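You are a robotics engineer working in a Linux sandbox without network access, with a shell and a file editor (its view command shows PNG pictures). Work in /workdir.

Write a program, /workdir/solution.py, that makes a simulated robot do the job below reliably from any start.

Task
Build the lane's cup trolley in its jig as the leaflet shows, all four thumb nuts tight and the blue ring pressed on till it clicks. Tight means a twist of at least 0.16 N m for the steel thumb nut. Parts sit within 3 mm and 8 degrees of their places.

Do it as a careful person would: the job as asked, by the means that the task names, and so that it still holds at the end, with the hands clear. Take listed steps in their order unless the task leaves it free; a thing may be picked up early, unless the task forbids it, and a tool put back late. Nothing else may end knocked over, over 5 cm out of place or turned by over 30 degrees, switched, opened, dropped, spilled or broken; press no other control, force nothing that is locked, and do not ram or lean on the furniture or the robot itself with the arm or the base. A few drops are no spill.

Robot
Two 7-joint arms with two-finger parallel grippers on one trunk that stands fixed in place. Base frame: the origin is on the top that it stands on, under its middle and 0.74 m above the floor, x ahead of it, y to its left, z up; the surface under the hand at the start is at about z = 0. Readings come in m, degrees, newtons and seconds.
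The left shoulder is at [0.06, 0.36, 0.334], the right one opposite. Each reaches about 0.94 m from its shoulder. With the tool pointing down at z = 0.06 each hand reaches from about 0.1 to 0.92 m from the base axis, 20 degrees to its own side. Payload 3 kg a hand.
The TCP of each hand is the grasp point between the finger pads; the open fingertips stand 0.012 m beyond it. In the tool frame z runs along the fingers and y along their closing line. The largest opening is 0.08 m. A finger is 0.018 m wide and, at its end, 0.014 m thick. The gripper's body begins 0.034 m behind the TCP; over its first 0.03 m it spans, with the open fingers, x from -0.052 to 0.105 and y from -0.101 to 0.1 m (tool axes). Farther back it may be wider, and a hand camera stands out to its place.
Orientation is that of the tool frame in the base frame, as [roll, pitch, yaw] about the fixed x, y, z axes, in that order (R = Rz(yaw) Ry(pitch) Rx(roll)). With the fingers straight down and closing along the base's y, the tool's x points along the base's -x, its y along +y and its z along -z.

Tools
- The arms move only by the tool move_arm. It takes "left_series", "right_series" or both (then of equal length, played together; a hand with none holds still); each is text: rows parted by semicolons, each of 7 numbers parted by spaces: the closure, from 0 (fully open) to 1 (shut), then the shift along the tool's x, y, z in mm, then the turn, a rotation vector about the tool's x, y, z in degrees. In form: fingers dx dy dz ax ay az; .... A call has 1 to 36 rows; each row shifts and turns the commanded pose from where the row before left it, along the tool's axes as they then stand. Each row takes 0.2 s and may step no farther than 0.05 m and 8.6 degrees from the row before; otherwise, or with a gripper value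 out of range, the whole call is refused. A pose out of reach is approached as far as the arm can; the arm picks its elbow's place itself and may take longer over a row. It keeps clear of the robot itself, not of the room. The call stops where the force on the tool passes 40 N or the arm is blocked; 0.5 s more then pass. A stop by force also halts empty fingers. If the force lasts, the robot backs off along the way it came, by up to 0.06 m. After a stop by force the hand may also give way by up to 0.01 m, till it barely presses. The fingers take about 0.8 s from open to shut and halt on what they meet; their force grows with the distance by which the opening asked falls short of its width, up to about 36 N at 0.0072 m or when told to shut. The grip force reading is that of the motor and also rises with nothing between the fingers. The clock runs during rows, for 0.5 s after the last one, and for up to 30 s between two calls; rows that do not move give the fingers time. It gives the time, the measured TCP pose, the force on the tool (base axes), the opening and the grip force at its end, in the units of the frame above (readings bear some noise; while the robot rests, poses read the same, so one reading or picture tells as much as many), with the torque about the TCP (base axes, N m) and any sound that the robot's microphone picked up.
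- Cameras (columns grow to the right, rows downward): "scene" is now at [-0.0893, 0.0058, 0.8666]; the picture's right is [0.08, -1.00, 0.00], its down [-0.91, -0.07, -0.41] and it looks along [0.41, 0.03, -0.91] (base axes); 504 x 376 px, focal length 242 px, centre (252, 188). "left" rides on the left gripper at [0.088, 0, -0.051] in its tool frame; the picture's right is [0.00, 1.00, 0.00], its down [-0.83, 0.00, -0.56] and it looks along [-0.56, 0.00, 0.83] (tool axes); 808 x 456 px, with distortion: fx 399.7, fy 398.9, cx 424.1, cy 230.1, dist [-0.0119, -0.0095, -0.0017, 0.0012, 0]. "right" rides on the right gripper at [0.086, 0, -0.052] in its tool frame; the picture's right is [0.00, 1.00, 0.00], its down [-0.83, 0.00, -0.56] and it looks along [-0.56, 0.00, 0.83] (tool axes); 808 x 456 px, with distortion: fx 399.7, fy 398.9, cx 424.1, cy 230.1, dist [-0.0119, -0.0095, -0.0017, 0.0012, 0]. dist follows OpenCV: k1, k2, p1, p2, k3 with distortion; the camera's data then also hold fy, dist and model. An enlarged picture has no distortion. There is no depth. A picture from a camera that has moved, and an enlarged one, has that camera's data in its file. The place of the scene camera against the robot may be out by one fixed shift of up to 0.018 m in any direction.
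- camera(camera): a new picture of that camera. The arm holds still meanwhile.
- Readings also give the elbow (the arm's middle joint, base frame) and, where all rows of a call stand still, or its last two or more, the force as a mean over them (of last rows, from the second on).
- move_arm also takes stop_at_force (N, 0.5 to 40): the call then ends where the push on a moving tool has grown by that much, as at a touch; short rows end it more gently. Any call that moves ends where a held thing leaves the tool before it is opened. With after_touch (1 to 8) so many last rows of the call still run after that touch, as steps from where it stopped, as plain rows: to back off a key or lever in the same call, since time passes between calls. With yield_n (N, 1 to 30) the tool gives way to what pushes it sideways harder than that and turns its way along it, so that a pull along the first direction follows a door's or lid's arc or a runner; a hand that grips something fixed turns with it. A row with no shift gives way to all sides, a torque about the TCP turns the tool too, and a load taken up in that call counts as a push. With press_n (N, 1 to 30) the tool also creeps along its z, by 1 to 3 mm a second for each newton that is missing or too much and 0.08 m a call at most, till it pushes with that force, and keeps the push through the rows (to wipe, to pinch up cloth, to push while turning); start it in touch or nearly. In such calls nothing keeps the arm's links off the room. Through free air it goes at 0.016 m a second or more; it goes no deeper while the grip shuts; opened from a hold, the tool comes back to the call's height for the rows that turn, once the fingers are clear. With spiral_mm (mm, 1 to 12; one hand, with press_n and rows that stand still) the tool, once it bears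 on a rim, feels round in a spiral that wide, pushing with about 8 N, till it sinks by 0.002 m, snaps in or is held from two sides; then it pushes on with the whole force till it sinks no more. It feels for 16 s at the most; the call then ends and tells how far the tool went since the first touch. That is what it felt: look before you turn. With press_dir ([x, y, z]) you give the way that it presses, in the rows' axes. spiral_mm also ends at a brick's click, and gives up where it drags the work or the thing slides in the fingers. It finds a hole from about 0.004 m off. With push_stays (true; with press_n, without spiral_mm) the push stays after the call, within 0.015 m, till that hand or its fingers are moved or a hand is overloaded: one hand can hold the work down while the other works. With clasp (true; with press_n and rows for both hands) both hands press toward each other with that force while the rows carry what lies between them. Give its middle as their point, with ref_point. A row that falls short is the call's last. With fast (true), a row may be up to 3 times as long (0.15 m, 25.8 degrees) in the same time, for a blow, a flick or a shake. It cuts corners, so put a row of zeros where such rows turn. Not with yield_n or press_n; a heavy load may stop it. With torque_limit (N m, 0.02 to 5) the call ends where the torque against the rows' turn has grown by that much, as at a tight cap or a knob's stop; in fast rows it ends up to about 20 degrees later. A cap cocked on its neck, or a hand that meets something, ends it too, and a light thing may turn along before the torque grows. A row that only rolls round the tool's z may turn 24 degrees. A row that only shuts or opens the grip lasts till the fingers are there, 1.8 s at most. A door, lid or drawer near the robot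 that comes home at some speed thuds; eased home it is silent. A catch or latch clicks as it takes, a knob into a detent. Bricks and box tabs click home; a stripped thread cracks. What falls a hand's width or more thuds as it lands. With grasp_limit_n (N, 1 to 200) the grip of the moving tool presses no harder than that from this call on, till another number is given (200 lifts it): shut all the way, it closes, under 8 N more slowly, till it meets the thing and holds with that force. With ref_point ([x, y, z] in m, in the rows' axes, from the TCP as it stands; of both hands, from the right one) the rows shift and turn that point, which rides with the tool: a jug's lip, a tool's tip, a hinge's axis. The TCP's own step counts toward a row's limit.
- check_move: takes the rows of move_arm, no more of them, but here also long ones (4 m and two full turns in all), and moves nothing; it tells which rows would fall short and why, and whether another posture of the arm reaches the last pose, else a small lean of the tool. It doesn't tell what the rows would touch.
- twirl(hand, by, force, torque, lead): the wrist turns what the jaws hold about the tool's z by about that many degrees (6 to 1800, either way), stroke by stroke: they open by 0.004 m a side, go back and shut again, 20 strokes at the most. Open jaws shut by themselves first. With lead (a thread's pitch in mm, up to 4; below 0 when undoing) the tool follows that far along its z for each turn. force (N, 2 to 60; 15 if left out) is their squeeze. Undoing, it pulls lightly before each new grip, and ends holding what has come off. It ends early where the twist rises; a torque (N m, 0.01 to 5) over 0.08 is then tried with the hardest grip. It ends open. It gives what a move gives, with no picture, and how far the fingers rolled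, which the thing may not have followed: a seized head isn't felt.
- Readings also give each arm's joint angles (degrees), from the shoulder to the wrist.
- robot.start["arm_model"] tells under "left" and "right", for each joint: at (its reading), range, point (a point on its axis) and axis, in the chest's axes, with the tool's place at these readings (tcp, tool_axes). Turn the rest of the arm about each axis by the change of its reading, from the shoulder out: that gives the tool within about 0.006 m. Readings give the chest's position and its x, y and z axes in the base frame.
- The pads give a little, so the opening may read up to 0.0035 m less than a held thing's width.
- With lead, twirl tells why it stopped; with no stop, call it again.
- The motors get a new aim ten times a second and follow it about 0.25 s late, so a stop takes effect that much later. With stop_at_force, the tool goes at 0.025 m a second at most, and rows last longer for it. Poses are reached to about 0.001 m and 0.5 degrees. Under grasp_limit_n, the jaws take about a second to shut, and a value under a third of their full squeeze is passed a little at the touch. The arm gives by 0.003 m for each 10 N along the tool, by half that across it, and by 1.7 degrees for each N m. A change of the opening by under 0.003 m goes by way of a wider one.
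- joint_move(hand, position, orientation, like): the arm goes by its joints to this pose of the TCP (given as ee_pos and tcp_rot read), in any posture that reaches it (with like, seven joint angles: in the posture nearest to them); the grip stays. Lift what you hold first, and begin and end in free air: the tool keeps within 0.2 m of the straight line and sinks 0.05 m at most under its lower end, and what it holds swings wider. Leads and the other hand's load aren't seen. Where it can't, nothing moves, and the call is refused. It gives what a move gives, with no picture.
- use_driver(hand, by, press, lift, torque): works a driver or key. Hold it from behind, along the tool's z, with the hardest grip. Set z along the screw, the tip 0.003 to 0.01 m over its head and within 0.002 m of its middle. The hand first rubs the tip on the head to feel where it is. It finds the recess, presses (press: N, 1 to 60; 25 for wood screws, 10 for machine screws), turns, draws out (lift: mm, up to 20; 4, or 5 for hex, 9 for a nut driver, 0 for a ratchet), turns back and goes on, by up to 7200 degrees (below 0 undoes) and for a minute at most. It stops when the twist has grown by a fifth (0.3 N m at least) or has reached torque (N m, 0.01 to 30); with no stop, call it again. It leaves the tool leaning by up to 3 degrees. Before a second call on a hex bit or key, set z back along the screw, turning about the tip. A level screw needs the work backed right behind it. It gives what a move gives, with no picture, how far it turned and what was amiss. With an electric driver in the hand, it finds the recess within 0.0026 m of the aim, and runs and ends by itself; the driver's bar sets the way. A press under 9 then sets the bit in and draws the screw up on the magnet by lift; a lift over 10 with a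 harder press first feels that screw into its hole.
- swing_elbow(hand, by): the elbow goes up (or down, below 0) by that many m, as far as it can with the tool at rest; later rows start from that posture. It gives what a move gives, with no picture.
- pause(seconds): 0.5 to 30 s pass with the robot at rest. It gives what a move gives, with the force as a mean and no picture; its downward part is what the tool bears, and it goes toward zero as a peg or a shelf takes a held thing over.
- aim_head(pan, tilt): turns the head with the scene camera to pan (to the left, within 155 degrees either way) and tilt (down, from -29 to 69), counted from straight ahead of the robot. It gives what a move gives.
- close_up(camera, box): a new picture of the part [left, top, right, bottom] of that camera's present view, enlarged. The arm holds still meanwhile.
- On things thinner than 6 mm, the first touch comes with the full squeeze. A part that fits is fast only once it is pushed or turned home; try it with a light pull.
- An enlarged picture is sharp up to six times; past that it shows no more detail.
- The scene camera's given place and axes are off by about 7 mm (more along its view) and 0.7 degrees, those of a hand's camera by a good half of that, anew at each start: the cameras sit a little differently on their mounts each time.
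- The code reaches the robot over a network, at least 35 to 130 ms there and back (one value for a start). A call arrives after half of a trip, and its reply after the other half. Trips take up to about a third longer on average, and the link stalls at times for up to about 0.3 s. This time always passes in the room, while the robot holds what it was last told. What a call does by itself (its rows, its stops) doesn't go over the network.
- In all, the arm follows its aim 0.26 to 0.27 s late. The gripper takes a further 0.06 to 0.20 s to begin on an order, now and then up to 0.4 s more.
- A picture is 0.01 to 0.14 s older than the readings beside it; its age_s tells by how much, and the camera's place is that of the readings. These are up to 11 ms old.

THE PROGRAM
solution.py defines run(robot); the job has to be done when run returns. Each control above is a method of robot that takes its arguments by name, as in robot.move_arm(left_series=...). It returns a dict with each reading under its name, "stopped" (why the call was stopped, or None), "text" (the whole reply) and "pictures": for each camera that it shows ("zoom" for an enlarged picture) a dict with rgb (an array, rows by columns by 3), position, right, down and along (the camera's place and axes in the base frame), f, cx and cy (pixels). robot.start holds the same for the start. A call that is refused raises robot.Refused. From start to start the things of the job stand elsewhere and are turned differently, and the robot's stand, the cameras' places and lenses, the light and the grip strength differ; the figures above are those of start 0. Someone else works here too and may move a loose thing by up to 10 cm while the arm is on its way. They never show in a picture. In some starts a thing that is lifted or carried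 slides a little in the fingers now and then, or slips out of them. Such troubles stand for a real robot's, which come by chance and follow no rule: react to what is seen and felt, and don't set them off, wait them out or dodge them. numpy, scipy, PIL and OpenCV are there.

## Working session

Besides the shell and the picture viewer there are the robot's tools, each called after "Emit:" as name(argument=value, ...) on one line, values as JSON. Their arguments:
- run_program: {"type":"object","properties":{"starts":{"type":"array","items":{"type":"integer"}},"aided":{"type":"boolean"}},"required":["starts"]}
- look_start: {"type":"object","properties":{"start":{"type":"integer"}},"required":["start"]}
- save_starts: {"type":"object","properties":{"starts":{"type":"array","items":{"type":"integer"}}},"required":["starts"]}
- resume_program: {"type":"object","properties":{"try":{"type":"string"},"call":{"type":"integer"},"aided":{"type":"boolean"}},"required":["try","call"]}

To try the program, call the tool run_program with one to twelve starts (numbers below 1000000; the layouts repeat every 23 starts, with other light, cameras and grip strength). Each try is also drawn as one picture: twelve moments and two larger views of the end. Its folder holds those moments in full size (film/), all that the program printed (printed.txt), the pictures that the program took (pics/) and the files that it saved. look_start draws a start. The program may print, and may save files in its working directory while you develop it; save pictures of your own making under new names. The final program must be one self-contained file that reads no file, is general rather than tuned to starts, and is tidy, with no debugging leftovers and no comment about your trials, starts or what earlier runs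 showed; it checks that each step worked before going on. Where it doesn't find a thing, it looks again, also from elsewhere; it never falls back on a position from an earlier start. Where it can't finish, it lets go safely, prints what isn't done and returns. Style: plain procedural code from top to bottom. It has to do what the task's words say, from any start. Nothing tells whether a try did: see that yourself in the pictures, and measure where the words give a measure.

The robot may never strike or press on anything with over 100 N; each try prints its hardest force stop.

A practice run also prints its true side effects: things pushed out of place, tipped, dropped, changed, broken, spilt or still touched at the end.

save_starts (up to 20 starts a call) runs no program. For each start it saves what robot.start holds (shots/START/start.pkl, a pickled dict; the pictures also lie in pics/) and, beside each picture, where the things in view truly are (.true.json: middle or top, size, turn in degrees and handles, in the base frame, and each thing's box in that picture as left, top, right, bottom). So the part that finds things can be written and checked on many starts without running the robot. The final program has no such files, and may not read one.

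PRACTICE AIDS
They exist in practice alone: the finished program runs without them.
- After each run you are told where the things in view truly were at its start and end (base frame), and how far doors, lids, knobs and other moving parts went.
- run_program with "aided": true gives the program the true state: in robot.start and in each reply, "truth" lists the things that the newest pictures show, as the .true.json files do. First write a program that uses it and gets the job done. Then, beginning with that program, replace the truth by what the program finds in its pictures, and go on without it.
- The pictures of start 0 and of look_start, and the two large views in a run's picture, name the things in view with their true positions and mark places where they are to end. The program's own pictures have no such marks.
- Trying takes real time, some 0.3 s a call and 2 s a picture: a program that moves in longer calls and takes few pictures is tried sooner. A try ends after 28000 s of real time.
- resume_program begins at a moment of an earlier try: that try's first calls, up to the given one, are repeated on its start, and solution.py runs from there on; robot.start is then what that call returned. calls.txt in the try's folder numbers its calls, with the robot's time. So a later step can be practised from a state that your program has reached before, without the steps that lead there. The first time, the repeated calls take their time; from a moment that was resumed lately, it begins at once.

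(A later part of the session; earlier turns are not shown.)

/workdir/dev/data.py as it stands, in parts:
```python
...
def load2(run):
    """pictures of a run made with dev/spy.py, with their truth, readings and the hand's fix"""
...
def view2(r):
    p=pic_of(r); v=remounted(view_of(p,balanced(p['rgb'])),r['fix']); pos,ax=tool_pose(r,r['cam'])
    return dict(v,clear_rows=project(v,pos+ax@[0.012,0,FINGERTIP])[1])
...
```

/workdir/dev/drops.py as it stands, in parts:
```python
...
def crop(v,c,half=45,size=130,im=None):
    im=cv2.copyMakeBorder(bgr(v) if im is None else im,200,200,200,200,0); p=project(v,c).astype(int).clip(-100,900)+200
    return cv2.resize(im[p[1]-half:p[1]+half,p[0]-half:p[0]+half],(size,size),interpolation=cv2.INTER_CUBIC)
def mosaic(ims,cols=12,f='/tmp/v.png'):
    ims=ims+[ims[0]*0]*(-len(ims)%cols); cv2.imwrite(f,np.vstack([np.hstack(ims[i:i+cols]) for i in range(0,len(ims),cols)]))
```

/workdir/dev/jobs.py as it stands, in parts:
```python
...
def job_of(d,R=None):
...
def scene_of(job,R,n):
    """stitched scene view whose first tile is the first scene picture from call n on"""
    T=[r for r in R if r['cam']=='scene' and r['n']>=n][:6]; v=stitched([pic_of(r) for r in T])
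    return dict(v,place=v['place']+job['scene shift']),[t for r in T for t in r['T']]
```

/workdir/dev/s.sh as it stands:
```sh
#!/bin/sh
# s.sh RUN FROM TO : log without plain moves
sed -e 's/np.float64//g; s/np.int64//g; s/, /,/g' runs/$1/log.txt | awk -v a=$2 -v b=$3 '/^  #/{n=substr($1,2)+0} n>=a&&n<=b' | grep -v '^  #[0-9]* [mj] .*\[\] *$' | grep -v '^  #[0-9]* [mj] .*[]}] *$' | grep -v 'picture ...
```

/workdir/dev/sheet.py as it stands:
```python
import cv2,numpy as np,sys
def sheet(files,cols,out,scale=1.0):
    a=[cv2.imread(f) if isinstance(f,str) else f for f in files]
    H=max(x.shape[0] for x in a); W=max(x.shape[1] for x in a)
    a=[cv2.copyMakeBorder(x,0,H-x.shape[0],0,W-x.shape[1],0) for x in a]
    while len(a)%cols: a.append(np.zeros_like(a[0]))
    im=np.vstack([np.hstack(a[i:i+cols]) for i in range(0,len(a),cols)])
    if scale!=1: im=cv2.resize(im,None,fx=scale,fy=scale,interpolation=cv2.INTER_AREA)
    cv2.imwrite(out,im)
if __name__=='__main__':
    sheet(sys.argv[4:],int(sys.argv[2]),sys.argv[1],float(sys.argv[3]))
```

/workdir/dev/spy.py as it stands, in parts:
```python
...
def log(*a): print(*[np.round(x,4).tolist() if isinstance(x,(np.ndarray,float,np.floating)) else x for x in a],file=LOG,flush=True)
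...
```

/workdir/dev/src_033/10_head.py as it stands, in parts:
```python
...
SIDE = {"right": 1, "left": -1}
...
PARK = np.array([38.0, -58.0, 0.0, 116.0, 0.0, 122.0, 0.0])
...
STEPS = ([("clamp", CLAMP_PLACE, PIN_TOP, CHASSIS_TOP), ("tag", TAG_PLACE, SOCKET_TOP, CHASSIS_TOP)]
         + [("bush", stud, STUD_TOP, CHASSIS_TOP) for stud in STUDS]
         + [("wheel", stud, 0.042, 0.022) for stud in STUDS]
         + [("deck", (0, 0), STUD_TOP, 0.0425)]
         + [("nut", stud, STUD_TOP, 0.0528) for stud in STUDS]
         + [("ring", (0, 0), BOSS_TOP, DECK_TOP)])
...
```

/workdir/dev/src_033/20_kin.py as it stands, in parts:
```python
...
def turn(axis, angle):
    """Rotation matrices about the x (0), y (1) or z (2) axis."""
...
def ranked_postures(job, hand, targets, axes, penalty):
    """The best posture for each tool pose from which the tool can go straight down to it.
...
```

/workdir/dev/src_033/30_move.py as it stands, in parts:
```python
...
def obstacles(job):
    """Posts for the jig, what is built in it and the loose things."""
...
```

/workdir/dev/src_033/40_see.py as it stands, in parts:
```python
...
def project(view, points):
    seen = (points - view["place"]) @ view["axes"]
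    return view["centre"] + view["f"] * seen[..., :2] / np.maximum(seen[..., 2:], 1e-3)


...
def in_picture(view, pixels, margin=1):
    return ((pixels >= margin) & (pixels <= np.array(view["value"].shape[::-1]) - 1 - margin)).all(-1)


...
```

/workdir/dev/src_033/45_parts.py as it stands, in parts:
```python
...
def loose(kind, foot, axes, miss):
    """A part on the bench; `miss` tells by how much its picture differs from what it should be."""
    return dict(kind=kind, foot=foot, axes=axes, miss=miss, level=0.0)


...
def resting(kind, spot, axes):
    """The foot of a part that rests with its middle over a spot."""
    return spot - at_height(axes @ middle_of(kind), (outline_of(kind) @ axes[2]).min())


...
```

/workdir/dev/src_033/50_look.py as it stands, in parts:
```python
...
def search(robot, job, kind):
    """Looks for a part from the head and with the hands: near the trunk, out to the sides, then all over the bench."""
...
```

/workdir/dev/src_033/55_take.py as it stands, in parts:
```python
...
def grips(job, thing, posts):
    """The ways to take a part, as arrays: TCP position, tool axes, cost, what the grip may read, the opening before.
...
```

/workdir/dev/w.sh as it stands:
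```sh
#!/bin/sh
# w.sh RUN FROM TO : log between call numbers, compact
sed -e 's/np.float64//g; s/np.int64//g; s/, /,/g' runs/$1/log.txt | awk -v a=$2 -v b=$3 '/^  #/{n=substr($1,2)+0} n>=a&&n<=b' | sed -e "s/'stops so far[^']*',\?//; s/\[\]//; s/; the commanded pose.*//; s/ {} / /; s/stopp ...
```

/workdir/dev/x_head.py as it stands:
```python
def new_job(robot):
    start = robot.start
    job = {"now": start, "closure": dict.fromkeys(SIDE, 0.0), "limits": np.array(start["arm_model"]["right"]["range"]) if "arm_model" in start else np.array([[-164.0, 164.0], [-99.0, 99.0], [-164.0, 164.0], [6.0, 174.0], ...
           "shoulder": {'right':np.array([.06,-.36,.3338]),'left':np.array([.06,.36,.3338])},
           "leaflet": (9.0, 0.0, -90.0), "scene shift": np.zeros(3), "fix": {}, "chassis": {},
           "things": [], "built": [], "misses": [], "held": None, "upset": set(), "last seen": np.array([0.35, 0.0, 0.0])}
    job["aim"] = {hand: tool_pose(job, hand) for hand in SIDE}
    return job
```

```bash
cd /workdir; python3 - <<'E'
import glob,re
for d in sorted(glob.glob('runs/033_start*')):
    L=open(d+'/log.txt').read().split('\n'); t=0
    for i,l in enumerate(L):
        m=re.match(r'  #(\d+) [mj] ([\d.]+)',l)
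        if m:
            if 'spiral_mm' in l:
                F=re.search(r'F (\[.*?\])',l).group(1); s=re.search(r'touch: (\[.*?\])',l)
                print(d[9:],m.group(1),round(float(m.group(2))-t,1),F,s and s.group(1),'sync' if 'now the measured' in l else '',L[i-1].strip(),L[i+1].strip(), l[l.index('}')+1:][:0 if s else 200])
            t=float(m.group(2))
E
```

```text
start37 293 6.5 [-0.7, -0.8, 1.6] [0.0015, 0.0014, -0.0003] sync lowered 0.059 0.0425 spiralled 0.0421 0.0425 
start37 476 7.6 [-0.3, 1.9, -0.6] [-0.0009, 0.0002, -0.0038] sync lowered 0.0581 0.0528 spiralled 0.0528 0.0528 
start38 282 4.8 [-0.3, 0.8, -0.4] [-0.0029, -0.0014, -0.0172] sync lowered 0.0603 0.0425 spiralled 0.0428 0.0425 
start38 301 17.6 [7.5, 13.6, 7.4] [-0.0008, -0.0008, 0.0]  lowered 0.0582 0.0528 spiralled 0.0532 0.0528 
start39 75 5.6 [-0.9, 0.0, 2.0] [0.0019, 0.0011, 0.0001] sync lowered 0.0216 0.016 spiralled 0.0161 0.016 
start39 137 6.6 [0.2, -0.1, -0.1] [-0.0012, -0.0025, -0.0426] sync lowered 0.0588 0.016 spiralled 0.016 0.016 
start39 286 6.8 [-1.6, 2.0, 1.5] [-0.0002, -0.0012, 0.0] sync lowered 0.0604 0.0528 spiralled 0.0551 0.0528 
start39 377 7.2 [0.5, 1.3, 0.5] [-0.0001, -0.0016, -0.0041] sync lowered 0.0578 0.0528 spiralled 0.0527 0.0528 
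start40 268 18.4 [6.6, 4.9, 4.8] [-0.0012, 0.0011, -0.0003]  lowered 0.0585 0.0425 spiralled 0.0419 0.0425 
start40 288 5.8 [1.5, -0.5, 0.1] [-0.0015, 0.0011, 0.0004] sync lowered 0.0573 0.0528 spiralled 0.0534 0.0528 
start41 356 6.3 [-1.0, 1.2, -0.8] [-0.0004, -0.0016, 0.0] sync lowered 0.0562 0.0528 spiralled 0.0529 0.0528 
start41 417 6.6 [-0.6, 0.2, 0.5] [0.0004, -0.0018, -0.0002] sync lowered 0.057 0.0528 spiralled 0.0529 0.0528 
start42 52 7.2 [-1.7, -0.4, -0.2] [0.0006, -0.0019, 0.0001] sync lowered 0.0268 0.016 spiralled 0.0162 0.016 
start42 293 4.7 [0.4, -0.7, 1.4] [-0.0007, -0.0001, 0.0] sync lowered 0.0577 0.0528 spiralled 0.0529 0.0528 
start42 378 6.2 [-0.8, 0.9, 0.8] [0.0001, -0.0021, -0.0001] sync lowered 0.0567 0.0528 spiralled 0.0527 0.0528 
start43 74 6.6 [-0.5, 0.7, 1.9] [0.0013, -0.0018, -0.0001] sync lowered 0.0227 0.016 spiralled 0.0157 0.016 
start43 115 6.2 [1.9, 0.3, -0.4] [-0.0016, 0.0003, 0.0] sync lowered 0.0191 0.016 spiralled 0.019 0.016 
start44 134 11.9 [-1.0, -0.2, 0.5] [0.0018, -0.0011, -0.0001] sync lowered 0.0585 0.016 spiralled 0.016 0.016 
start44 202 6.8 [-0.4, -0.2, 1.0] [0.0009, 0.003, 0.0] sync lowered 0.0385 0.022 spiralled 0.0218 0.022 
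start44 222 4.1 [-0.3, -0.7, 0.1] [0.0001, 0.0003, -0.0199] sync lowered 0.0419 0.022 spiralled 0.0221 0.022 
start44 266 5.4 [-0.2, 0.0, 0.6] [-0.0007, 0.0029, -0.0001] sync lowered 0.0469 0.0425 spiralled 0.0422 0.0425 
start44 364 7.1 [-0.7, 0.2, 1.3] [0.0007, 0.0011, -0.0044] sync lowered 0.0589 0.0528 spiralled 0.0526 0.0528 
start45 427 6.3 [-0.6, 1.5, -0.1] [0.0001, -0.0014, -0.0002] sync lowered 0.0565 0.0528 spiralled 0.0526 0.0528 
start47 80 6.3 [0.7, -0.7, -0.6] [-0.0011, 0.0022, 0.0002] sync lowered 0.0231 0.016 spiralled 0.0174 0.016 
start47 419 3.8 [0.2, -0.2, -0.5] [-0.001, -0.0013, -0.0166] sync lowered 0.0602 0.0425 spiralled 0.0435 0.0425 
start47 482 6.0 [-0.1, -1.6, 1.1] [-0.0005, 0.0009, 0.0] sync lowered 0.0571 0.0528 spiralled 0.0531 0.0528 
start48 54 6.9 [-0.3, 1.9, 0.7] [-0.0014, -0.0014, 0.0001] sync lowered 0.0277 0.016 spiralled 0.0162 0.016 
start48 140 5.6 [0.3, -0.7, 0.6] [-0.0007, -0.0016, -0.0421] sync lowered 0.0586 0.016 spiralled 0.0164 0.016 
start48 187 6.6 [-0.2, -0.5, 0.2] [-0.0015, 0.0025, 0.0] sync lowered 0.0409 0.022 spiralled 0.0222 0.022 
start48 280 5.6 [-0.4, 0.4, 0.3] [-0.003, -0.0006, -0.0176] sync lowered 0.0595 0.0425 spiralled 0.042 0.0425 
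start48 300 4.3 [-0.5, -0.2, 0.4] [-0.0035, 0.0002, -0.0061] sync lowered 0.0587 0.0528 spiralled 0.0528 0.0528 
```

```bash
cd /workdir; W=230 sh dev/s.sh 033_start40 322 640 | grep -v "torque_limit\|stop_at_force" | cut -c1-260 | head -90
```

```text
   held [0.0842,0.0,18.6002] 0.1
!! dropped
things [('nut',[0.226,0.057,0.0],0.0),('nut',[0.249,0.286,0.0],0.0),('ring',[0.109,-0.137,0.0],0.7),('nut',[0.699,0.33,0.0],1.6),('nut',[0.308,0.113,0.047],2.0)]
== hover nut [0.3077,0.1132,0.047] left 176 0.2463
  #341 picture left [('bush',[0.308,0.108,0.029],-134.0,0),('wheel',[0.308,0.108,0.029],3.0,0)]
seen [('nut',[0.2231,0.0551,0.0],0.0)]
   settled nut 1 0 [0.2961,0.1148,0.047] 0.257 0.295
  #344 picture left []
seen [('nut',[0.2238,0.0548,0.0],0.0)]
   settled nut 2 90 [0.2922,0.1178,0.043] 0.248 0.208
!! miss nut None
== hover nut [0.2238,0.0548,0.0] left 24 0.0
  #348 picture left [('nut',[0.222,0.055,0.007],-45.0,0)]
seen [('nut',[0.2229,0.0545,0.0],0.0)]
   settled nut 1 0 [0.2228,0.0542,0.0] 0.578 0.535
  #351 picture left []
seen [('nut',[0.224,0.0545,0.0],0.0)]
   settled nut 2 0 [0.2236,0.0546,0.0] 0.595 0.512
== hover nut [0.224,0.0545,0.0] left 184 0.0
  #355 picture left [('nut',[0.222,0.055,0.007],-45.0,0)]
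seen [('nut',[0.2228,0.0549,0.0],0.0)]
   settled nut 3 0 [0.2231,0.0547,0.0] 0.634 0.525
   grip 3.0 0.0 [0.2228,0.0549,0.0145] 0.038
   held [0.0983,-0.0,13.8002] 0.1
== over nut left 0 0.0
   lowered 0.0533 0.0528
   proof True
== hover nut [0.2495,0.2864,0.0] left 190 155.0
  #400 picture left []
seen [('nut',[0.2487,0.2861,0.0],0.2)]
   settled nut 1 0 [0.2484,0.2861,0.0] 0.702 0.698
  #407 picture right []
seen [('nut',[0.2471,0.2871,0.0],0.0)]
   settled nut 2 0 [0.2478,0.2865,0.0] 0.635 0.579
== hover nut [0.2471,0.2871,0.0] right 96 0.0
  #412 picture right [('nut',[0.247,0.287,0.007],127.0,0)]
seen [('nut',[0.2482,0.2866,0.0],0.0)]
   settled nut 3 0 [0.248,0.2865,0.0] 0.672 0.581
   grip 3.0 0.0 [0.2482,0.2866,0.0145] 0.038
   held [-0.7496,-0.0122,13.703] -0.1
   hand over
!! dropped
things [('ring',[0.109,-0.137,0.0],0.8),('nut',[0.174,0.413,0.0],1.3),('nut',[0.699,0.33,0.0],1.6),('nut',[0.306,0.112,0.047],2.2)]
== hover nut [0.3059,0.1122,0.047] left 176 0.0
  #436 picture left [('bush',[0.308,0.108,0.029],-134.0,0),('wheel',[0.308,0.108,0.029],2.0,0)]
seen []
   settled nut 1 0 [0.2956,0.1143,0.047] 0.243 0.293
  #439 picture left []
seen []
   settled nut 2 90 [0.2917,0.1179,0.043] 0.241 0.198
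!! miss nut None
== hover nut [0.1741,0.4134,0.0] None None None
!! miss nut None
== hover nut [0.699,0.3302,0.0] left 48 0.0
  #443 picture left [('nut',[0.703,0.333,0.011],87.0,90)]
seen [('nut',[0.7064,0.3325,0.0],1.2)]
   settled nut 1 90 [0.7044,0.3326,0.0] 0.679 0.479
  #446 picture left []
seen [('nut',[0.6986,0.332,0.0],1.2)]
   settled nut 2 90 [0.7039,0.3322,0.0] 0.552 0.346
== hover nut [0.6969,0.3322,0.011] left 101 164.0
  #450 picture left []
seen [('nut',[0.697,0.3315,0.0],1.5)]
   settled nut 3 90 [0.7041,0.3324,0.0] 0.514 0.285
   grip 3.0 164.0 [0.7104,0.3324,0.0164] 0.038
   held [-8.1381,0.0061,12.2046] 59.9999
   hand over
== put down left left (array([0.43 ,0.288,0.   ]),(33.023),(30.444)) 59.9999 [-0.1392,-0.0009,0.9903]
== hover nut [0.43,0.288,0.0] left 8 0.0
  #468 picture left [('nut',[0.433,0.287,0.007],-160.0,0)]
seen [('nut',[0.4329,0.2875,0.0],0.0)]
   settled nut 1 0 [0.433,0.2874,0.0] 0.712 0.589
  #471 picture left []
seen [('nut',[0.4328,0.2867,0.0],0.0)]
   settled nut 2 0 [0.433,0.2869,0.0] 0.656 0.495
== hover nut [0.4328,0.2867,0.0] left 152 0.0
  #475 picture left [('nut',[0.433,0.287,0.007],-160.0,0)]
seen [('nut',[0.4333,0.2874,0.0],0.0)]
   settled nut 3 0 [0.4333,0.287,0.0] 0.676 0.519
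   grip 3.0 0.0 [0.4333,0.2874,0.0145] 0.038
   held [0.6501,0.0244,15.2026] 0.1
== over nut left 0 0.0
   lowered 0.0528 0.0528
   proof True
== hover nut [0.1741,0.4134,0.0] None None None
!! miss nut None
== hover nut [0.1741,0.4134,0.0] None None None
!! miss nut None
things [('ring',[0.109,-0.137,0.0],0.7),('nut',[0.171,0.411,0.0],1.3)]
  #530 picture left []
```

```bash
cd /workdir; W=230 sh dev/s.sh 033_start44 398 670 | grep -v "torque_limit\|stop_at_force\|^seen\|press_n\|grasp_limit" | cut -c1-200 | head -90
```

```text
  #402 picture right []
   settled nut 2 0 [0.2744,0.1823,0.0] 0.537 0.480
== hover nut [0.2749,0.1815,0.0] left 168 0.0
  #408 picture left [('nut',[0.275,0.183,0.007],20.0,0)]
   settled nut 3 0 [0.274,0.1828,0.0] 0.581 0.495
   grip 3.0 0.0 [0.2735,0.1831,0.0145] 0.038
!! grip failed None
!! miss nut left
== hover nut [0.0727,0.1439,0.0] left 147 134.0
  #418 picture left []
   settled nut 1 0 [0.0753,0.1445,0.0] 0.663 0.637
  #425 picture right []
   settled nut 2 0 [0.0755,0.1442,0.0] 0.603 0.530
== hover nut [0.076,0.1437,0.0] left 147 134.0
  #433 picture left []
   settled nut 3 0 [0.0753,0.1444,0.0] 0.641 0.576
   grip 3.0 134.0 [0.0752,0.1423,0.0161] 0.038
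   held [-5.1141,-0.0335,16.5422] 23.8003
!! dropped
things [('nut',[0.223,0.173,0.0],0.0),('nut',[0.161,-0.08,0.0],0.0),('ring',[0.193,0.228,0.0],0.8)]
== hover nut [0.2234,0.1732,0.0] left 171 134.0
  #455 picture left []
   settled nut 1 0 [0.224,0.1727,0.0] 0.674 0.631
  #461 picture right []
   settled nut 2 0 [0.2248,0.1722,0.0] 0.564 0.506
== hover nut [0.2253,0.172,0.0] left 171 134.0
  #466 picture left []
   settled nut 3 0 [0.2242,0.1722,0.0] 0.576 0.522
   grip 3.0 134.0 [0.2252,0.1706,0.0161] 0.038
   held [-4.9844,-0.0111,16.3976] 24.2
   hand over
== put down left left (array([0.462,0.272,0.   ]),(26.598),(25.870)) 24.2 [-0.0,0.0016,1.0]
== hover nut [0.462,0.272,0.0] left 176 0.0
  #482 picture left [('nut',[0.463,0.272,0.007],29.0,0)]
   settled nut 1 0 [0.461,0.2722,0.0] 0.627 0.530
  #485 picture left []
   settled nut 2 0 [0.4615,0.2721,0.0] 0.680 0.540
== hover nut [0.4617,0.2718,0.0] left 40 0.0
  #489 picture left [('nut',[0.463,0.272,0.007],29.0,0)]
   settled nut 3 0 [0.4615,0.2719,0.0] 0.691 0.559
   grip 3.0 0.0 [0.4616,0.2716,0.0145] 0.038
   held [0.2419,0.0,14.3004] 0.1
== over nut left 0 0.0
   lowered 0.053 0.0528
   proof True
== hover nut [0.161,-0.0802,0.0] left 0 0.0
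  #533 picture left [('nut',[0.162,-0.077,0.007],-39.0,0)]
   settled nut 1 0 [0.1606,-0.0772,0.0] 0.629 0.535
  #536 picture left []
   settled nut 2 0 [0.1613,-0.0775,0.0] 0.621 0.509
== hover nut [0.1616,-0.0778,0.0] left 64 0.0
  #540 picture left [('nut',[0.162,-0.077,0.007],-39.0,0)]
   settled nut 3 0 [0.1617,-0.0776,0.0] 0.632 0.519
   grip 3.0 0.0 [0.1618,-0.0783,0.0145] 0.038
   held [-0.3298,-0.0244,14.7016] 0.0
== over nut left 0 0.0
   lowered 0.0527 0.0528
   proof True
things [('ring',[0.193,0.228,0.0],0.7)]
  #596 picture left []
== hover nut [0.082,0.0061,0.0] None None None
  #599 picture left []
   settled nut 1 0 [0.0814,0.0077,0.0] 0.444 0.512
  #602 picture left []
   settled nut 2 90 [0.0828,0.0076,0.0] 0.468 0.416
== hover nut [0.0895,0.0094,0.011] None None None
!! miss nut None
== hover nut [-0.0158,-0.001,0.0] None None None
!! miss nut None
== hover nut [0.0895,0.0094,0.011] None None None
  #605 picture left []
   settled nut 1 0 [0.0812,0.0077,0.0] 0.441 0.504
  #608 picture left []
   settled nut 2 90 [0.0827,0.0078,0.0] 0.458 0.412
== hover nut [0.0895,0.0096,0.011] None None None
!! miss nut None
== hover nut [-0.0158,-0.001,0.0] None None None
!! miss nut None
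== hover nut [0.0895,0.0096,0.011] None None None
  #611 picture left []
   settled nut 1 0 [0.081,0.0079,0.0] 0.446 0.507
  #614 picture left []
   settled nut 2 90 [0.0826,0.0075,0.0] 0.479 0.445
  #618 picture left []
   settled nut 3 0 [0.0809,0.008,0.0] 0.309 0.306
!! miss nut None
== hover nut [0.0405,0.0176,0.0] None None None
  #622 picture left [('nut',[0.084,0.007,0.011],-76.0,90)]
   settled nut 1 90 [0.0385,0.0241,0.0] 0.378 0.279
  #626 picture left []
```

```bash
cd /workdir; sh dev/w.sh 033_start43 318 362 | grep -v "picture scene" | cut -c1-220 | head -60; sh dev/w.sh 033_start40 412 421 | cut -c1-200
```

```text
  #318 m 466.2 l [0.307,0.1079,0.0612] [179.9,-0.1,-165.1] F [-0.1,0.8,-0.2] T 0.0 w 0.0311 22.2 
  #319 m 467.0 l [0.3072,0.1092,0.061] [179.9,-0.1,-165.1] F [-0.4,-0.1,-0.1] T -0.02 w 0.0311 22.1 
  #320 m 469.2 l [0.3077,0.1089,0.037] [179.9,-0.1,-165.1] F [0.8,0.2,0.3] T -0.01 w 0.0311 22.0 {'stop_at_force': 6} ["stop 7 (left) F changed by as much as was asked
   lowered 0.0222 0.022
  #321 m 470.2 l [0.3077,0.1089,0.0369] [179.9,-0.1,-165.1] F [0.5,-0.2,0.5] T 0.0 w 0.0404 0.1 
  #322 m 471.8 l [0.3069,0.1097,0.125] [179.9,0.0,-165.1] F [-0.2,1.1,-0.3] T 0.02 w 0.0404 0.0 
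  #324 picture left [('bush',[0.308,0.109,0.029],135.0,0),('wheel',[0.308,0.109,0.029],17.0,0)]
   in place wheel 0.5607
  #325 j 475.8 l [0.1456,-0.1564,0.1253] [180.0,0.0,95.9] F [-1.4,-0.1,0.0] T 0.01 w 0.0404 0.1  
== hover deck [0.146,-0.156,0.004] left 10 0.0
  #328 picture left [('deck',[0.154,-0.151,0.008],-55.0,0)]
seen [('deck',[0.1552,-0.1495,0.004],0.0)]
deck [0.155,-0.1496,0.0009] [0.155,-0.1498,0.0005] 125.1736 0.4079 0.0004 0.8366
   grip 2.9997 0.0 [0.1551,-0.1498,0.019] 0.068
  #329 m 479.2 l [0.1461,-0.1561,0.1253] [180.0,0.0,96.0] F [-0.3,0.5,0.6] T 0.0 w 0.0682 0.0 
  #330 m 480.6 l [0.1553,-0.1501,0.0594] [-179.4,-0.1,95.0] F [-0.9,0.4,0.6] T -0.02 w 0.0682 0.0 
  #331 m 483.0 l [0.1548,-0.1493,0.0192] [-179.4,-0.1,95.0] F [-0.9,0.5,0.4] T -0.02 w 0.0682 0.1 {'stop_at_force': 8} 
  #332 m 484.7 l [0.1547,-0.1492,0.0192] [-179.5,-0.1,95.0] F [-0.2,0.1,0.7] T 0.01 w 0.0507 21.8 
   held [-0.5801,0.0252,18.7037] 0.122
  #333 m 485.9 l [0.1549,-0.15,0.027] [-179.5,-0.1,95.0] F [-0.3,0.6,-1.6] T 0.02 w 0.0507 21.8 {'stop_at_force': 12} 
  #334 m 487.5 l [0.1551,-0.1481,0.1252] [-179.5,-0.2,95.0] F [0.0,-0.6,-1.6] T -0.01 w 0.0507 21.8 
  #335 j 489.4 l [0.3482,0.0618,0.1275] [-179.2,-0.2,174.2] F [0.7,0.8,-0.4] T -0.01 w 0.0001 13.3  ['stopped (left) held thing left the tool
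!! dropped
  #336 m 490.9 l [0.3467,0.0604,0.1273] [-179.3,-0.2,173.6] F [-0.1,-0.1,0.2] T -0.01 w 0.0603 0.2 
REFUSED joint_move it found no way there; nothing moved
  #337 j 492.9 l [0.3578,0.0889,0.414] [179.7,0.4,157.8] F [0.3,-0.7,0.8] T -0.01 w 0.0603 0.0  
REFUSED joint_move it found no way there; nothing moved
  #338 j 494.3 l [0.2898,0.1647,0.5479] [179.7,0.6,150.0] F [0.1,-0.3,-0.5] T -0.01 w 0.0603 0.1  
  #339 j 495.7 l [0.1741,0.2704,0.6376] [179.9,0.3,142.2] F [0.4,-0.6,-0.2] T -0.02 w 0.0603 0.0  
things [('deck',[0.364,0.02,0.004],0.0),('nut',[0.246,-0.015,0.0],0.0),('nut',[0.221,0.079,0.0],0.0),('nut',[0.359,-0.066,0.0],0.0),('nut',[0.247,0.203,0.0],0.0),('ring',[0.1,0.06,0.0],3.2)]
  #348 j 506.5 l [0.3639,0.02,0.125] [-179.9,0.1,-62.9] F [-0.4,0.1,-0.9] T 0.0 w 0.0603 0.0  
== hover deck [0.364,0.02,0.004] left 7 3.2636
  #351 picture left [('deck',[0.354,0.021,0.026],12.0,29)]
seen [('deck',[0.3534,0.0217,0.004],0.0),('nut',[0.2495,-0.0124,0.0],0.0),('nut',[0.2612,0.0539,0.0],2.3)]
deck [0.3541,0.0233,0.0202] [0.3539,0.0236,0.0197] 12.1344 29.132 0.0005 0.838
   grip 2.747 0.0 [0.3558,0.0147,0.0359] 0.068
  #352 j 514.2 l [0.3605,-0.008,0.1247] [179.7,-29.2,102.2] F [-0.5,-0.7,-0.5] T -0.01 w 0.0603 0.1  
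== hover deck [0.3539,0.0236,0.0197] left 18 0.0
  #355 picture left 
seen [('deck',[0.3536,0.0283,0.059],0.0),('nut',[0.2506,-0.0108,0.0],0.0),('nut',[0.2265,0.0797,0.0],1.9)]
deck [0.3553,0.0315,0.0355] [0.3553,0.0315,0.0355] 13.6788 22.2242 0.0139 0.3704
!! miss deck None
  #356 j 520.9 l [0.1742,0.2704,0.6384] [-179.9,0.2,141.9] F [0.8,-0.1,0.3] T 0.01 w 0.0603 0.0  
  #412 picture right [('nut',[0.247,0.287,0.007],127.0,0)]
seen [('nut',[0.2482,0.2866,0.0],0.0)]
   settled nut 3 0 [0.248,0.2865,0.0] 0.6729000210762024 0.5813999772071838
   grip 3.0 0.0 [0.2482,0.2866,0.0145] 0.038
  #413 m 688.7 r [0.2473,0.2872,0.1254] [179.9,0.1,0.1] F [0.1,0.7,-0.6] T -0.01 w 0.0381 0.0 
  #414 m 690.1 r [0.2489,0.286,0.0553] [179.9,0.1,0.1] F [-0.3,0.7,0.1] T 0.01 w 0.0381 0.1 
  #415 m 692.3 r [0.249,0.2875,0.0137] [179.9,0.1,0.1] F [0.7,0.1,-0.6] T 0.01 w 0.0381 0.1 {'stop_at_force': 8} 
  #416 m 693.3 r [0.2488,0.2876,0.0137] [179.9,0.1,0.1] F [0.4,0.0,-0.9] T 0.0 w 0.0223 24.9 
   held [-0.7496,-0.0122,13.703] -0.1
  #417 m 694.2 r [0.2498,0.2877,0.0217] [179.9,0.1,0.1] F [0.3,-0.2,-0.5] T -0.02 w 0.0223 24.8 {'stop_at_force': 12} 
  #418 m 696.0 r [0.2495,0.2894,0.1239] [179.9,0.1,0.1] F [-0.3,-0.2,0.1] T 0.03 w 0.023 0.1 
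   hand over
  #419 j 703.5 r [0.25,0.2893,0.124] [179.9,0.0,0.0] F [0.3,0.5,-0.3] T 0.0 w 0.0 19.3  ['stopped (right) held thing left the tool
!! dropped
  #420 m 704.4 r [0.2502,0.2892,0.1237] [179.9,0.0,0.0] F [-0.4,0.0,0.2] T -0.03 w 0.0302 0.1 
  #421 j 706.9 r [0.3134,-0.0247,0.5331] [173.2,-8.8,-94.4] F [0.3,0.8,0.9] T 0.01 w 0.0302 0.1  
REFUSED joint_move it found no way there; nothing moved
```

```bash
cd /workdir; for a in "43 136 139" "47 131 134" "47 213 216" "47 265 268" "44 275 278" "44 436 439" "37 302 305" "40 324 327"; do set -- $a; echo "== $1"; sh dev/w.sh 033_start$1 $2 $3 | grep '#' | cut -c1-150; done
```

```text
== 43
  #136 m 203.4 l [0.4621,0.0485,0.0216] [-179.8,0.1,119.9] F [-0.4,-1.1,0.0] T 0.0 w 0.0278 0.0 {'stop_at_force': 8} 
  #137 m 204.6 l [0.4622,0.0485,0.0217] [-179.8,0.1,119.9] F [0.8,0.3,1.2] T 0.02 w 0.0107 21.9 
  #138 m 205.6 l [0.4621,0.0485,0.0286] [-179.8,0.1,119.9] F [-0.4,0.1,-0.8] T 0.01 w 0.0107 22.0 {'stop_at_force': 12} 
  #139 m 207.2 l [0.4622,0.049,0.1252] [-179.8,0.1,119.9] F [-0.8,0.6,0.3] T 0.0 w 0.0 17.4 
== 47
  #131 m 197.5 r [0.3484,0.0239,0.0222] [-179.9,-0.1,-90.0] F [-0.3,0.0,0.2] T 0.01 w 0.0282 0.0 {'stop_at_force': 8} 
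  #132 m 198.8 r [0.3484,0.0238,0.0222] [-179.9,-0.1,-90.0] F [0.2,0.3,0.6] T 0.01 w 0.0111 30.0 
  #133 m 200.1 r [0.3482,0.0238,0.0297] [-179.8,-0.1,-90.0] F [-0.7,0.0,0.2] T 0.01 w 0.0111 29.7 {'stop_at_force': 12} 
  #134 m 201.7 r [0.3486,0.0246,0.1247] [-179.8,-0.1,-90.0] F [0.8,-0.2,-0.5] T -0.02 w 0.0 22.3 
== 47
  #213 m 326.7 l [0.2394,-0.2249,0.0219] [-179.9,0.0,180.0] F [-0.5,-0.3,0.0] T -0.01 w 0.0277 0.0 {'stop_at_force': 8} 
  #214 m 327.9 l [0.2393,-0.2248,0.0218] [-180.0,0.0,180.0] F [-0.4,-0.7,0.2] T 0.0 w 0.0105 30.2 
  #215 m 329.0 l [0.2393,-0.2247,0.03] [-180.0,0.0,180.0] F [-0.5,0.4,0.0] T 0.02 w 0.0105 29.8 {'stop_at_force': 12} 
  #216 m 330.6 l [0.2398,-0.2253,0.1248] [-180.0,0.0,180.0] F [-0.8,-0.2,-0.2] T 0.0 w 0.0003 23.4 
== 47
  #265 m 415.8 r [0.2697,0.0069,0.022] [180.0,0.1,75.1] F [0.2,0.7,-0.5] T 0.0 w 0.0279 0.1 {'stop_at_force': 8} 
  #266 m 417.0 r [0.2697,0.0069,0.0219] [180.0,0.1,75.1] F [0.0,0.9,0.4] T -0.03 w 0.0111 30.4 
  #267 m 418.3 r [0.2707,0.0065,0.0297] [180.0,0.1,75.1] F [-1.0,-1.1,-0.4] T 0.0 w 0.0111 29.8 {'stop_at_force': 12} 
  #268 m 420.3 r [0.2693,0.0061,0.1251] [180.0,0.1,75.1] F [0.3,0.3,-0.5] T 0.0 w 0.0 23.3 ['stop 5 (right) held thing left the tool
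== 44
  #275 m 405.9 l [0.2687,-0.2201,0.0142] [-179.8,0.2,90.1] F [0.0,-0.1,-0.2] T -0.01 w 0.0376 0.0 {'stop_at_force': 8} 
  #276 m 407.2 l [0.2685,-0.22,0.0137] [-179.8,0.2,90.1] F [0.2,-0.2,0.2] T 0.04 w 0.0223 33.0 
  #277 m 408.2 l [0.2684,-0.2201,0.0221] [-179.8,0.2,90.1] F [0.1,-0.6,-0.6] T 0.01 w 0.0223 33.4 {'stop_at_force': 12} 
  #278 m 410.2 l [0.2666,-0.2198,0.1139] [-179.8,0.2,90.0] F [-0.5,0.6,-0.5] T -0.02 w 0.0 26.1 ['stop 6 (left) held thing left the tool
== 44
  #436 m 780.0 l [0.0753,0.1427,0.0172] [179.7,-23.8,90.1] F [-1.1,0.5,-0.4] T 0.0 w 0.0379 0.0 {'stop_at_force': 8} 
  #437 m 781.3 l [0.0753,0.1428,0.0172] [-179.7,-23.8,89.9] F [0.7,-0.5,0.0] T 0.02 w 0.0218 32.9 
  #438 m 782.5 l [0.0757,0.1416,0.0256] [-179.7,-23.8,89.9] F [0.3,0.1,-0.9] T 0.0 w 0.0218 32.8 {'stop_at_force': 12} 
  #439 m 784.4 l [0.0752,0.1212,0.1265] [-179.7,-23.7,89.9] F [0.8,0.3,0.2] T 0.0 w 0.0003 25.4 
== 37
  #302 m 428.3 l [0.2314,0.0016,0.0157] [179.9,0.1,75.0] F [-0.1,1.0,0.9] T -0.01 w 0.0385 0.0 {'stop_at_force': 8} 
  #303 m 429.5 l [0.2314,0.0019,0.0152] [179.9,0.1,75.1] F [0.6,0.7,0.2] T 0.02 w 0.022 34.6 
  #304 m 430.7 l [0.2325,0.0024,0.0236] [179.9,0.0,75.0] F [0.5,-0.3,-0.9] T -0.01 w 0.022 33.9 {'stop_at_force': 12} 
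  #305 m 432.8 l [0.2323,0.0028,0.1245] [179.9,0.1,75.1] F [0.2,-0.5,-0.5] T 0.0 w 0.0 24.0 ['stop 6 (left) held thing left the tool
== 40
  #324 m 503.0 l [0.4979,0.0531,0.0185] [-180.0,-0.1,135.1] F [0.5,0.6,0.5] T 0.0 w 0.0216 25.2 
  #325 m 504.2 l [0.4971,0.0529,0.027] [-180.0,-0.1,135.1] F [0.5,0.2,-0.9] T 0.03 w 0.0216 25.1 {'stop_at_force': 12} 
  #326 m 505.7 l [0.4989,0.0542,0.1254] [-180.0,-0.1,135.1] F [0.5,0.0,-0.9] T -0.02 w 0.0227 0.0 
  #327 j 506.9 l [0.4912,0.0525,0.1253] [-179.2,0.1,139.1] F [0.0,-0.6,0.0] T -0.03 w 0.0 20.0  ['heard: thud','stopped (left) held thing left the too
```

```bash
cd /workdir; cat dev/drops.py | head -40; cat dev/pics.py; cat dev/data.py
```

```text
exec(open('/workdir/dev/data.py').read())
import os,ast
def drops():
    """(start, kind, centre, yaw, tilt, [records])"""
    out=[]
    for d in sorted(glob.glob('/workdir/runs/029*')):
        R={r['n']:r for r in load2(d)}; cur=None
        for l in open(d+'/log.txt'):
            if l.startswith('== dropped'):
                a=l.split(); cur=(int(d.split('start')[1]),a[2],np.array(ast.literal_eval(l[l.index('('):l.index(')')+1])),float(a[-2]),float(a[-1]),[]); out.append(cur)
            m=re.match(r'  #(\d+) picture (left|right)',l)
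            if m and cur: cur[5].append(R[int(m.group(1))])
    return [o for o in out if o[5]]
def crop(v,c,half=45,size=130,im=None):
    im=cv2.copyMakeBorder(bgr(v) if im is None else im,200,200,200,200,0); p=project(v,c).astype(int).clip(-100,900)+200
    return cv2.resize(im[p[1]-half:p[1]+half,p[0]-half:p[0]+half],(size,size),interpolation=cv2.INTER_CUBIC)
def mosaic(ims,cols=12,f='/tmp/v.png'):
    ims=ims+[ims[0]*0]*(-len(ims)%cols); cv2.imwrite(f,np.vstack([np.hstack(ims[i:i+cols]) for i in range(0,len(ims),cols)]))
exec(open('dev/jobs.py').read())
# pics.py RUN kind n n n ... : crops round the thing of that kind nearest to the jig / hand
R={r['n']:r for r in load2('runs/'+sys.argv[1])}; ims=[]
for n in map(int,sys.argv[3:]):
    r=R[n]; v=view2(r); c=on_level(v,v['centre']+[0,30],.03)
    T=sorted([t for t in r['T'] if t['kind']==sys.argv[2]],key=lambda t:norm(t['centre']-c))
    im=crop(v,np.array(T[0]['centre']) if T else c,int(os.environ.get('H',120)),380); cv2.putText(im,str(n),(2,14),0,.5,(0,0,255),1); ims.append(im)
mosaic(ims,3)
import sys,pickle,glob,cv2,numpy as np
sys.path.insert(0,'/workdir/dev')
from sheet import sheet
exec(''.join(open(f).read() for f in sorted(glob.glob('/workdir/src/[1-6]*.py'))))
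np.set_printoptions(suppress=True,precision=4,linewidth=200)
NAMES={'belt clamp':'clamp','sensor tag':'tag','brass bush':'bush','guide wheel':'wheel','trolley deck':'deck','steel thumb nut':'nut','cup ring':'ring','leaflet':'leaflet','trolley chassis':'chassis'}
def load(run):
    S=pickle.load(open(run+'/saved.pkl','rb'))
    for s in S:
        s['pic']['rgb']=cv2.imdecode(s['pic']['rgb'],1)
        T=s.get('truth') or []; T=T['things'] if isinstance(T,dict) else T
        s['T']=[dict(t,kind=NAMES.get(t['name'],t['name'])) for t in T]
    return S
log=lambda *a:None
import json,re
def load2(run):
    """pictures of a run made with dev/spy.py, with their truth, readings and the hand's fix"""
    R=pickle.load(open(run+'/rec.pkl','rb')); F=sorted(glob.glob(run+'/pics/*_zoom.png'),key=lambda f:int(f.split('/')[-1].split('_')[0]))[-len(R):]
    L=open(run+'/log.txt').read().split('\n'); fix={}; last=None; tag=''; tags={}
    for l in L:
        m=re.match(r'  #(\d+) picture (\w+)',l)
        if m: last=m.group(2); tags[int(m.group(1))]=tag; tag='after'
        if l.startswith('=='): tag=' '.join(l.split()[1:3])
        if l.startswith('jig fit'): fix[last]=np.array(json.loads(l[8:l.index(']')+1]))[:6]/1000
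    for r,f in zip(R,F):
        r['file']=f; r['tag']=tags.get(r['n'],''); r['fix']=fix.get(r['cam'],np.zeros(6)); r['T']=[dict(t,kind=NAMES.get(t['name'],t['name'])) for t in r['truth']]
    return R
def pic_of(r): return dict(json.load(open(r['file'][:-4]+'.json')),rgb=cv2.imread(r['file'])[...,::-1])
def view2(r):
    p=pic_of(r); v=remounted(view_of(p,balanced(p['rgb'])),r['fix']); pos,ax=tool_pose(r,r['cam'])
    return dict(v,clear_rows=project(v,pos+ax@[0.012,0,FINGERTIP])[1])
def bgr(v): return (np.clip(v['rgb'],0,1)*255).astype(np.uint8)[...,::-1].copy()
```

```bash
cd /workdir; cat > /tmp/a.py <<'E'
exec(open('dev/jobs.py').read())
ims=[]
for d,ns,c in (('runs/033_start44',[596,599,602,618,622,626],(.084,.007,.011)),('runs/033_start40',None,(.173,.414,.011))):
    R=load2(d)
    if ns is None:
        ns=[r['n'] for r in R if r['cam']!='scene' and r['n']>516 and in_picture(view2(r),project(view2(r),np.array(c)),10)][:3]
    for r in R:
        if r['n'] in ns:
            v=view2(r); im=crop(v,np.array(c),150,330); cv2.putText(im,str(r['n']),(2,14),0,.5,(0,0,255),1); ims.append(im)
job=job_of(d,R); v,T=scene_of(job,R,517); ims.append(crop(v,np.array(c),120,330))
mosaic(ims,4)
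E
python3 /tmp/a.py
```

```text
(no output)
```

View /tmp/v.png

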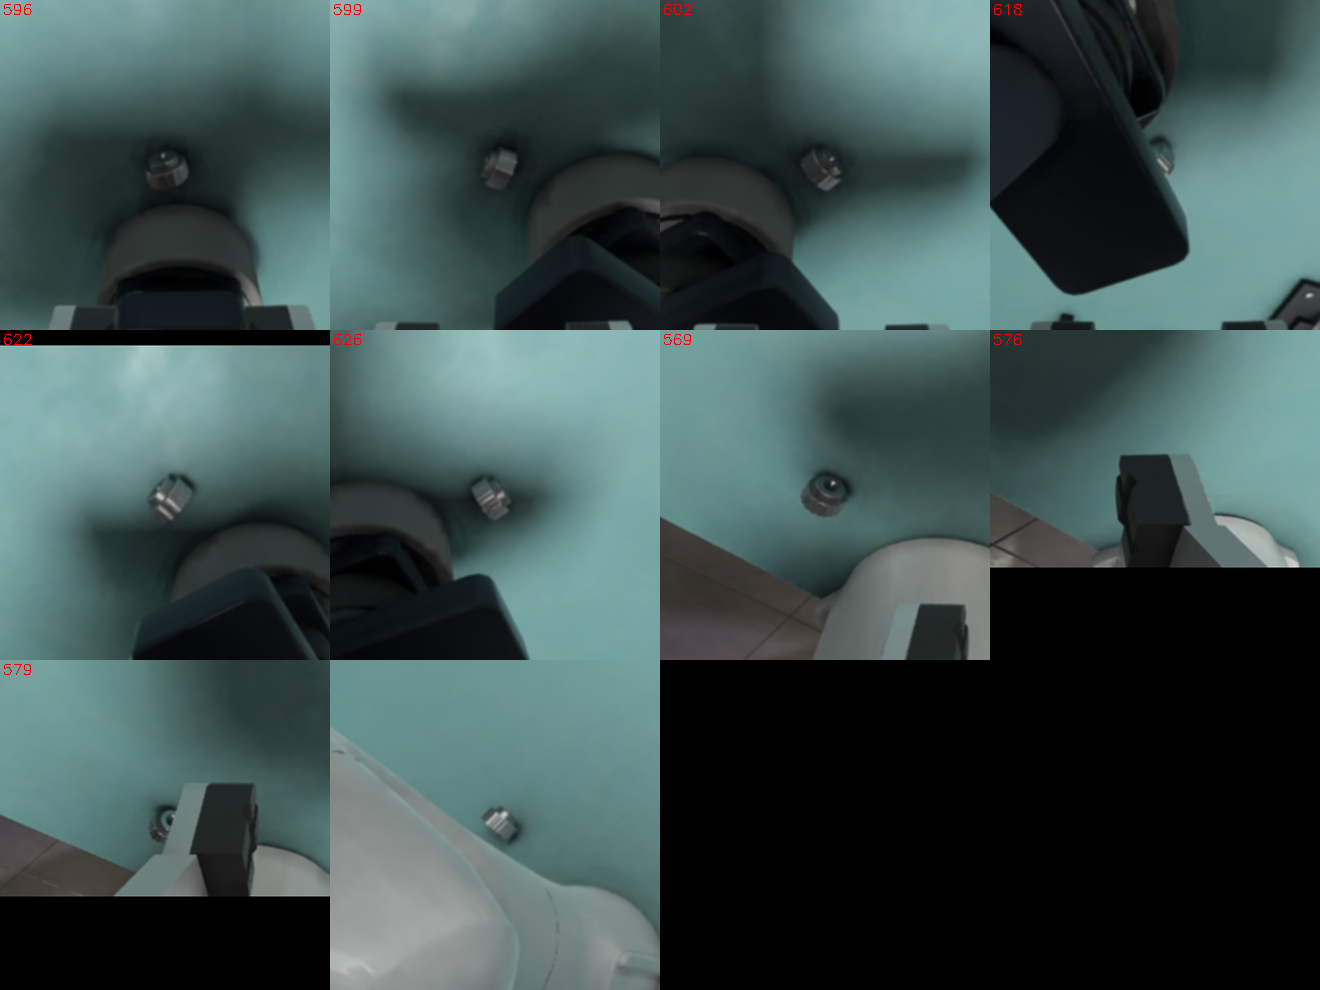

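```bash
cd /workdir; cat > dev/reachmap.py <<'E'
exec(open('/workdir/dev/jobs.py').read())
d=sys.argv[1] if len(sys.argv)>1 else 'runs/033_start44'
job=job_of(d); job['now']=dict(job['now'],**{h+'_joint angles':PARK for h in SIDE}); job['built']=STEPS[:11]
def best(x,y,tilt,head,kind='nut'):
    ax=turn(2,head)@turn(0,tilt); th=loose(kind,resting(kind,np.array([x,y,0.]),ax),ax,0.)
    w=grips(job,th,obstacles(job)); o=[r for h in SIDE for r in ranked_postures(job,h,w['target'],w['axes'],w['cost'])[:1]]
    return min([r[0] for r in o],default=np.inf),o,w
if __name__=='__main__':
  t=time.time()
  for y in np.arange(.5,-.5,-.03):
    s=''
    for x in np.arange(-.1,.3,.03):
        c=best(x,y,90,30)[0]; s+=' .' if c<250 else ' o' if np.isfinite(c) else ' #'
    print('%5.2f'%y,s,flush=True)
  print(time.time()-t)
E
timeout 560 python3 dev/reachmap.py
```

```text
 0.50  o o o o o o o o o o o o . .
 0.47  o o o o # # # # o o o o . .
 0.44  o o o # # # # # # o o o . .
 0.41  o o # # # # # # # # o o . .
 0.38  o o # # # # # # # # o o . .
 0.35  o o # # # # # # # # o . . .
 0.32  o o # # # # # # # o . . . .
 0.29  o o o # # # # # # . . . . .
 0.26  o o o o # # # # . . . . . o
 0.23  o o o o o . . . . . . . o o
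 0.20  o o o o . . . . . . . o o o
 0.17  o o . . . . . . . . o o o o
 0.14  o o o o o o . . . o o o o o
 0.11  o o o o o o o o o o o o o #
 0.08  o o o o o o o o o o o o # #
 0.05  o o o # # o o o o o o o # #
 0.02  o # # # # # # . . o o o o #
-0.01  o # # # # # # . . . . . o o
-0.04  o o # # # . . . . . . . . .
-0.07  o o o o . . . . . . . . . .
-0.10  o o o o . . . . . . . . . .
-0.13  o o o o o . . . . . . . . .
-0.16  o o o o o o o o o . . . . .
-0.19  o o o o o o o o o o o . . .
-0.22  o o o o o o o o o o o . . .
-0.25  o o o o o # # o o o o o . .
-0.28  o o o # # # # # # o o o . .
-0.31  o o # # # # # # # o o o o .
-0.34  o o # # # # # # # # o o o o
-0.37  o o # # # # # # # # o o o o
-0.40  o o # # # # # # # o o o o o
-0.43  o o # # # # # # # # o o o o
-0.46  o o o # # # # # # # # # o o
-0.49  . o o o o o o o # # # # # #
354.7417571544647
```

```bash
cd /workdir; W=230 sh dev/s.sh 033_start43 356 475 | grep -v "picture\|^seen \[\]" | cut -c1-200 | head -40; cat > /tmp/a.py <<'E'
exec(open('dev/jobs.py').read())
d='runs/033_start43'; R=load2(d); ims=[]; c=np.array([.354,.021,.026])
for r in R:
    if r['n'] in (351,355): ims.append(cv2.resize(bgr(view2(r)),(606,342)))
job=job_of(d,R); v,T=scene_of(job,R,340); ims.append(cv2.resize(crop(v,c,150,342),(606,342)))
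mosaic(ims,2)
E
python3 /tmp/a.py
```

```text
things [('deck',[0.364,0.02,0.004],0.0),('nut',[0.246,-0.015,0.0],0.0),('nut',[0.221,0.079,0.0],0.0),('nut',[0.359,-0.066,0.0],0.0),('nut',[0.247,0.203,0.0],0.0),('ring',[0.1,0.06,0.0],4.3)]
seen [('ring',[0.1053,0.0622,0.0],0.5)]
seen [('ring',[0.1053,0.0614,0.0],0.6)]
seen [('nut',[0.3608,-0.0623,0.0],0.0),('nut',[0.2824,-0.132,0.0],2.3)]
seen [('nut',[0.2262,0.0792,0.0],0.0),('nut',[0.2503,-0.0118,0.0],0.0),('nut',[0.251,0.1994,0.0],0.0)]
seen [('nut',[0.2502,-0.0121,0.0],0.0)]
seen [('nut',[0.2498,0.1999,0.0],0.0)]
== hover deck [0.364,0.02,0.004] left 7 3.2636
seen [('deck',[0.346,0.0236,0.004],0.0),('nut',[0.2489,-0.0117,0.0],0.0),('nut',[0.261,0.0538,0.0],2.3)]
deck [0.3539,0.0232,0.0202] [0.3537,0.0234,0.0197] 12.1167 29.1944 0.0005 0.838
   grip 2.7459 0.0 [0.3556,0.0146,0.0358] 0.068
== hover deck [0.3537,0.0234,0.0197] left 18 0.0
seen [('deck',[0.3536,0.0294,0.059],0.0),('nut',[0.2503,-0.0108,0.0],0.0),('nut',[0.2266,0.0797,0.0],1.9)]
deck [0.3555,0.0314,0.0357] [0.3555,0.0314,0.0357] 13.5922 22.3531 0.0143 0.3704
!! miss deck None
```

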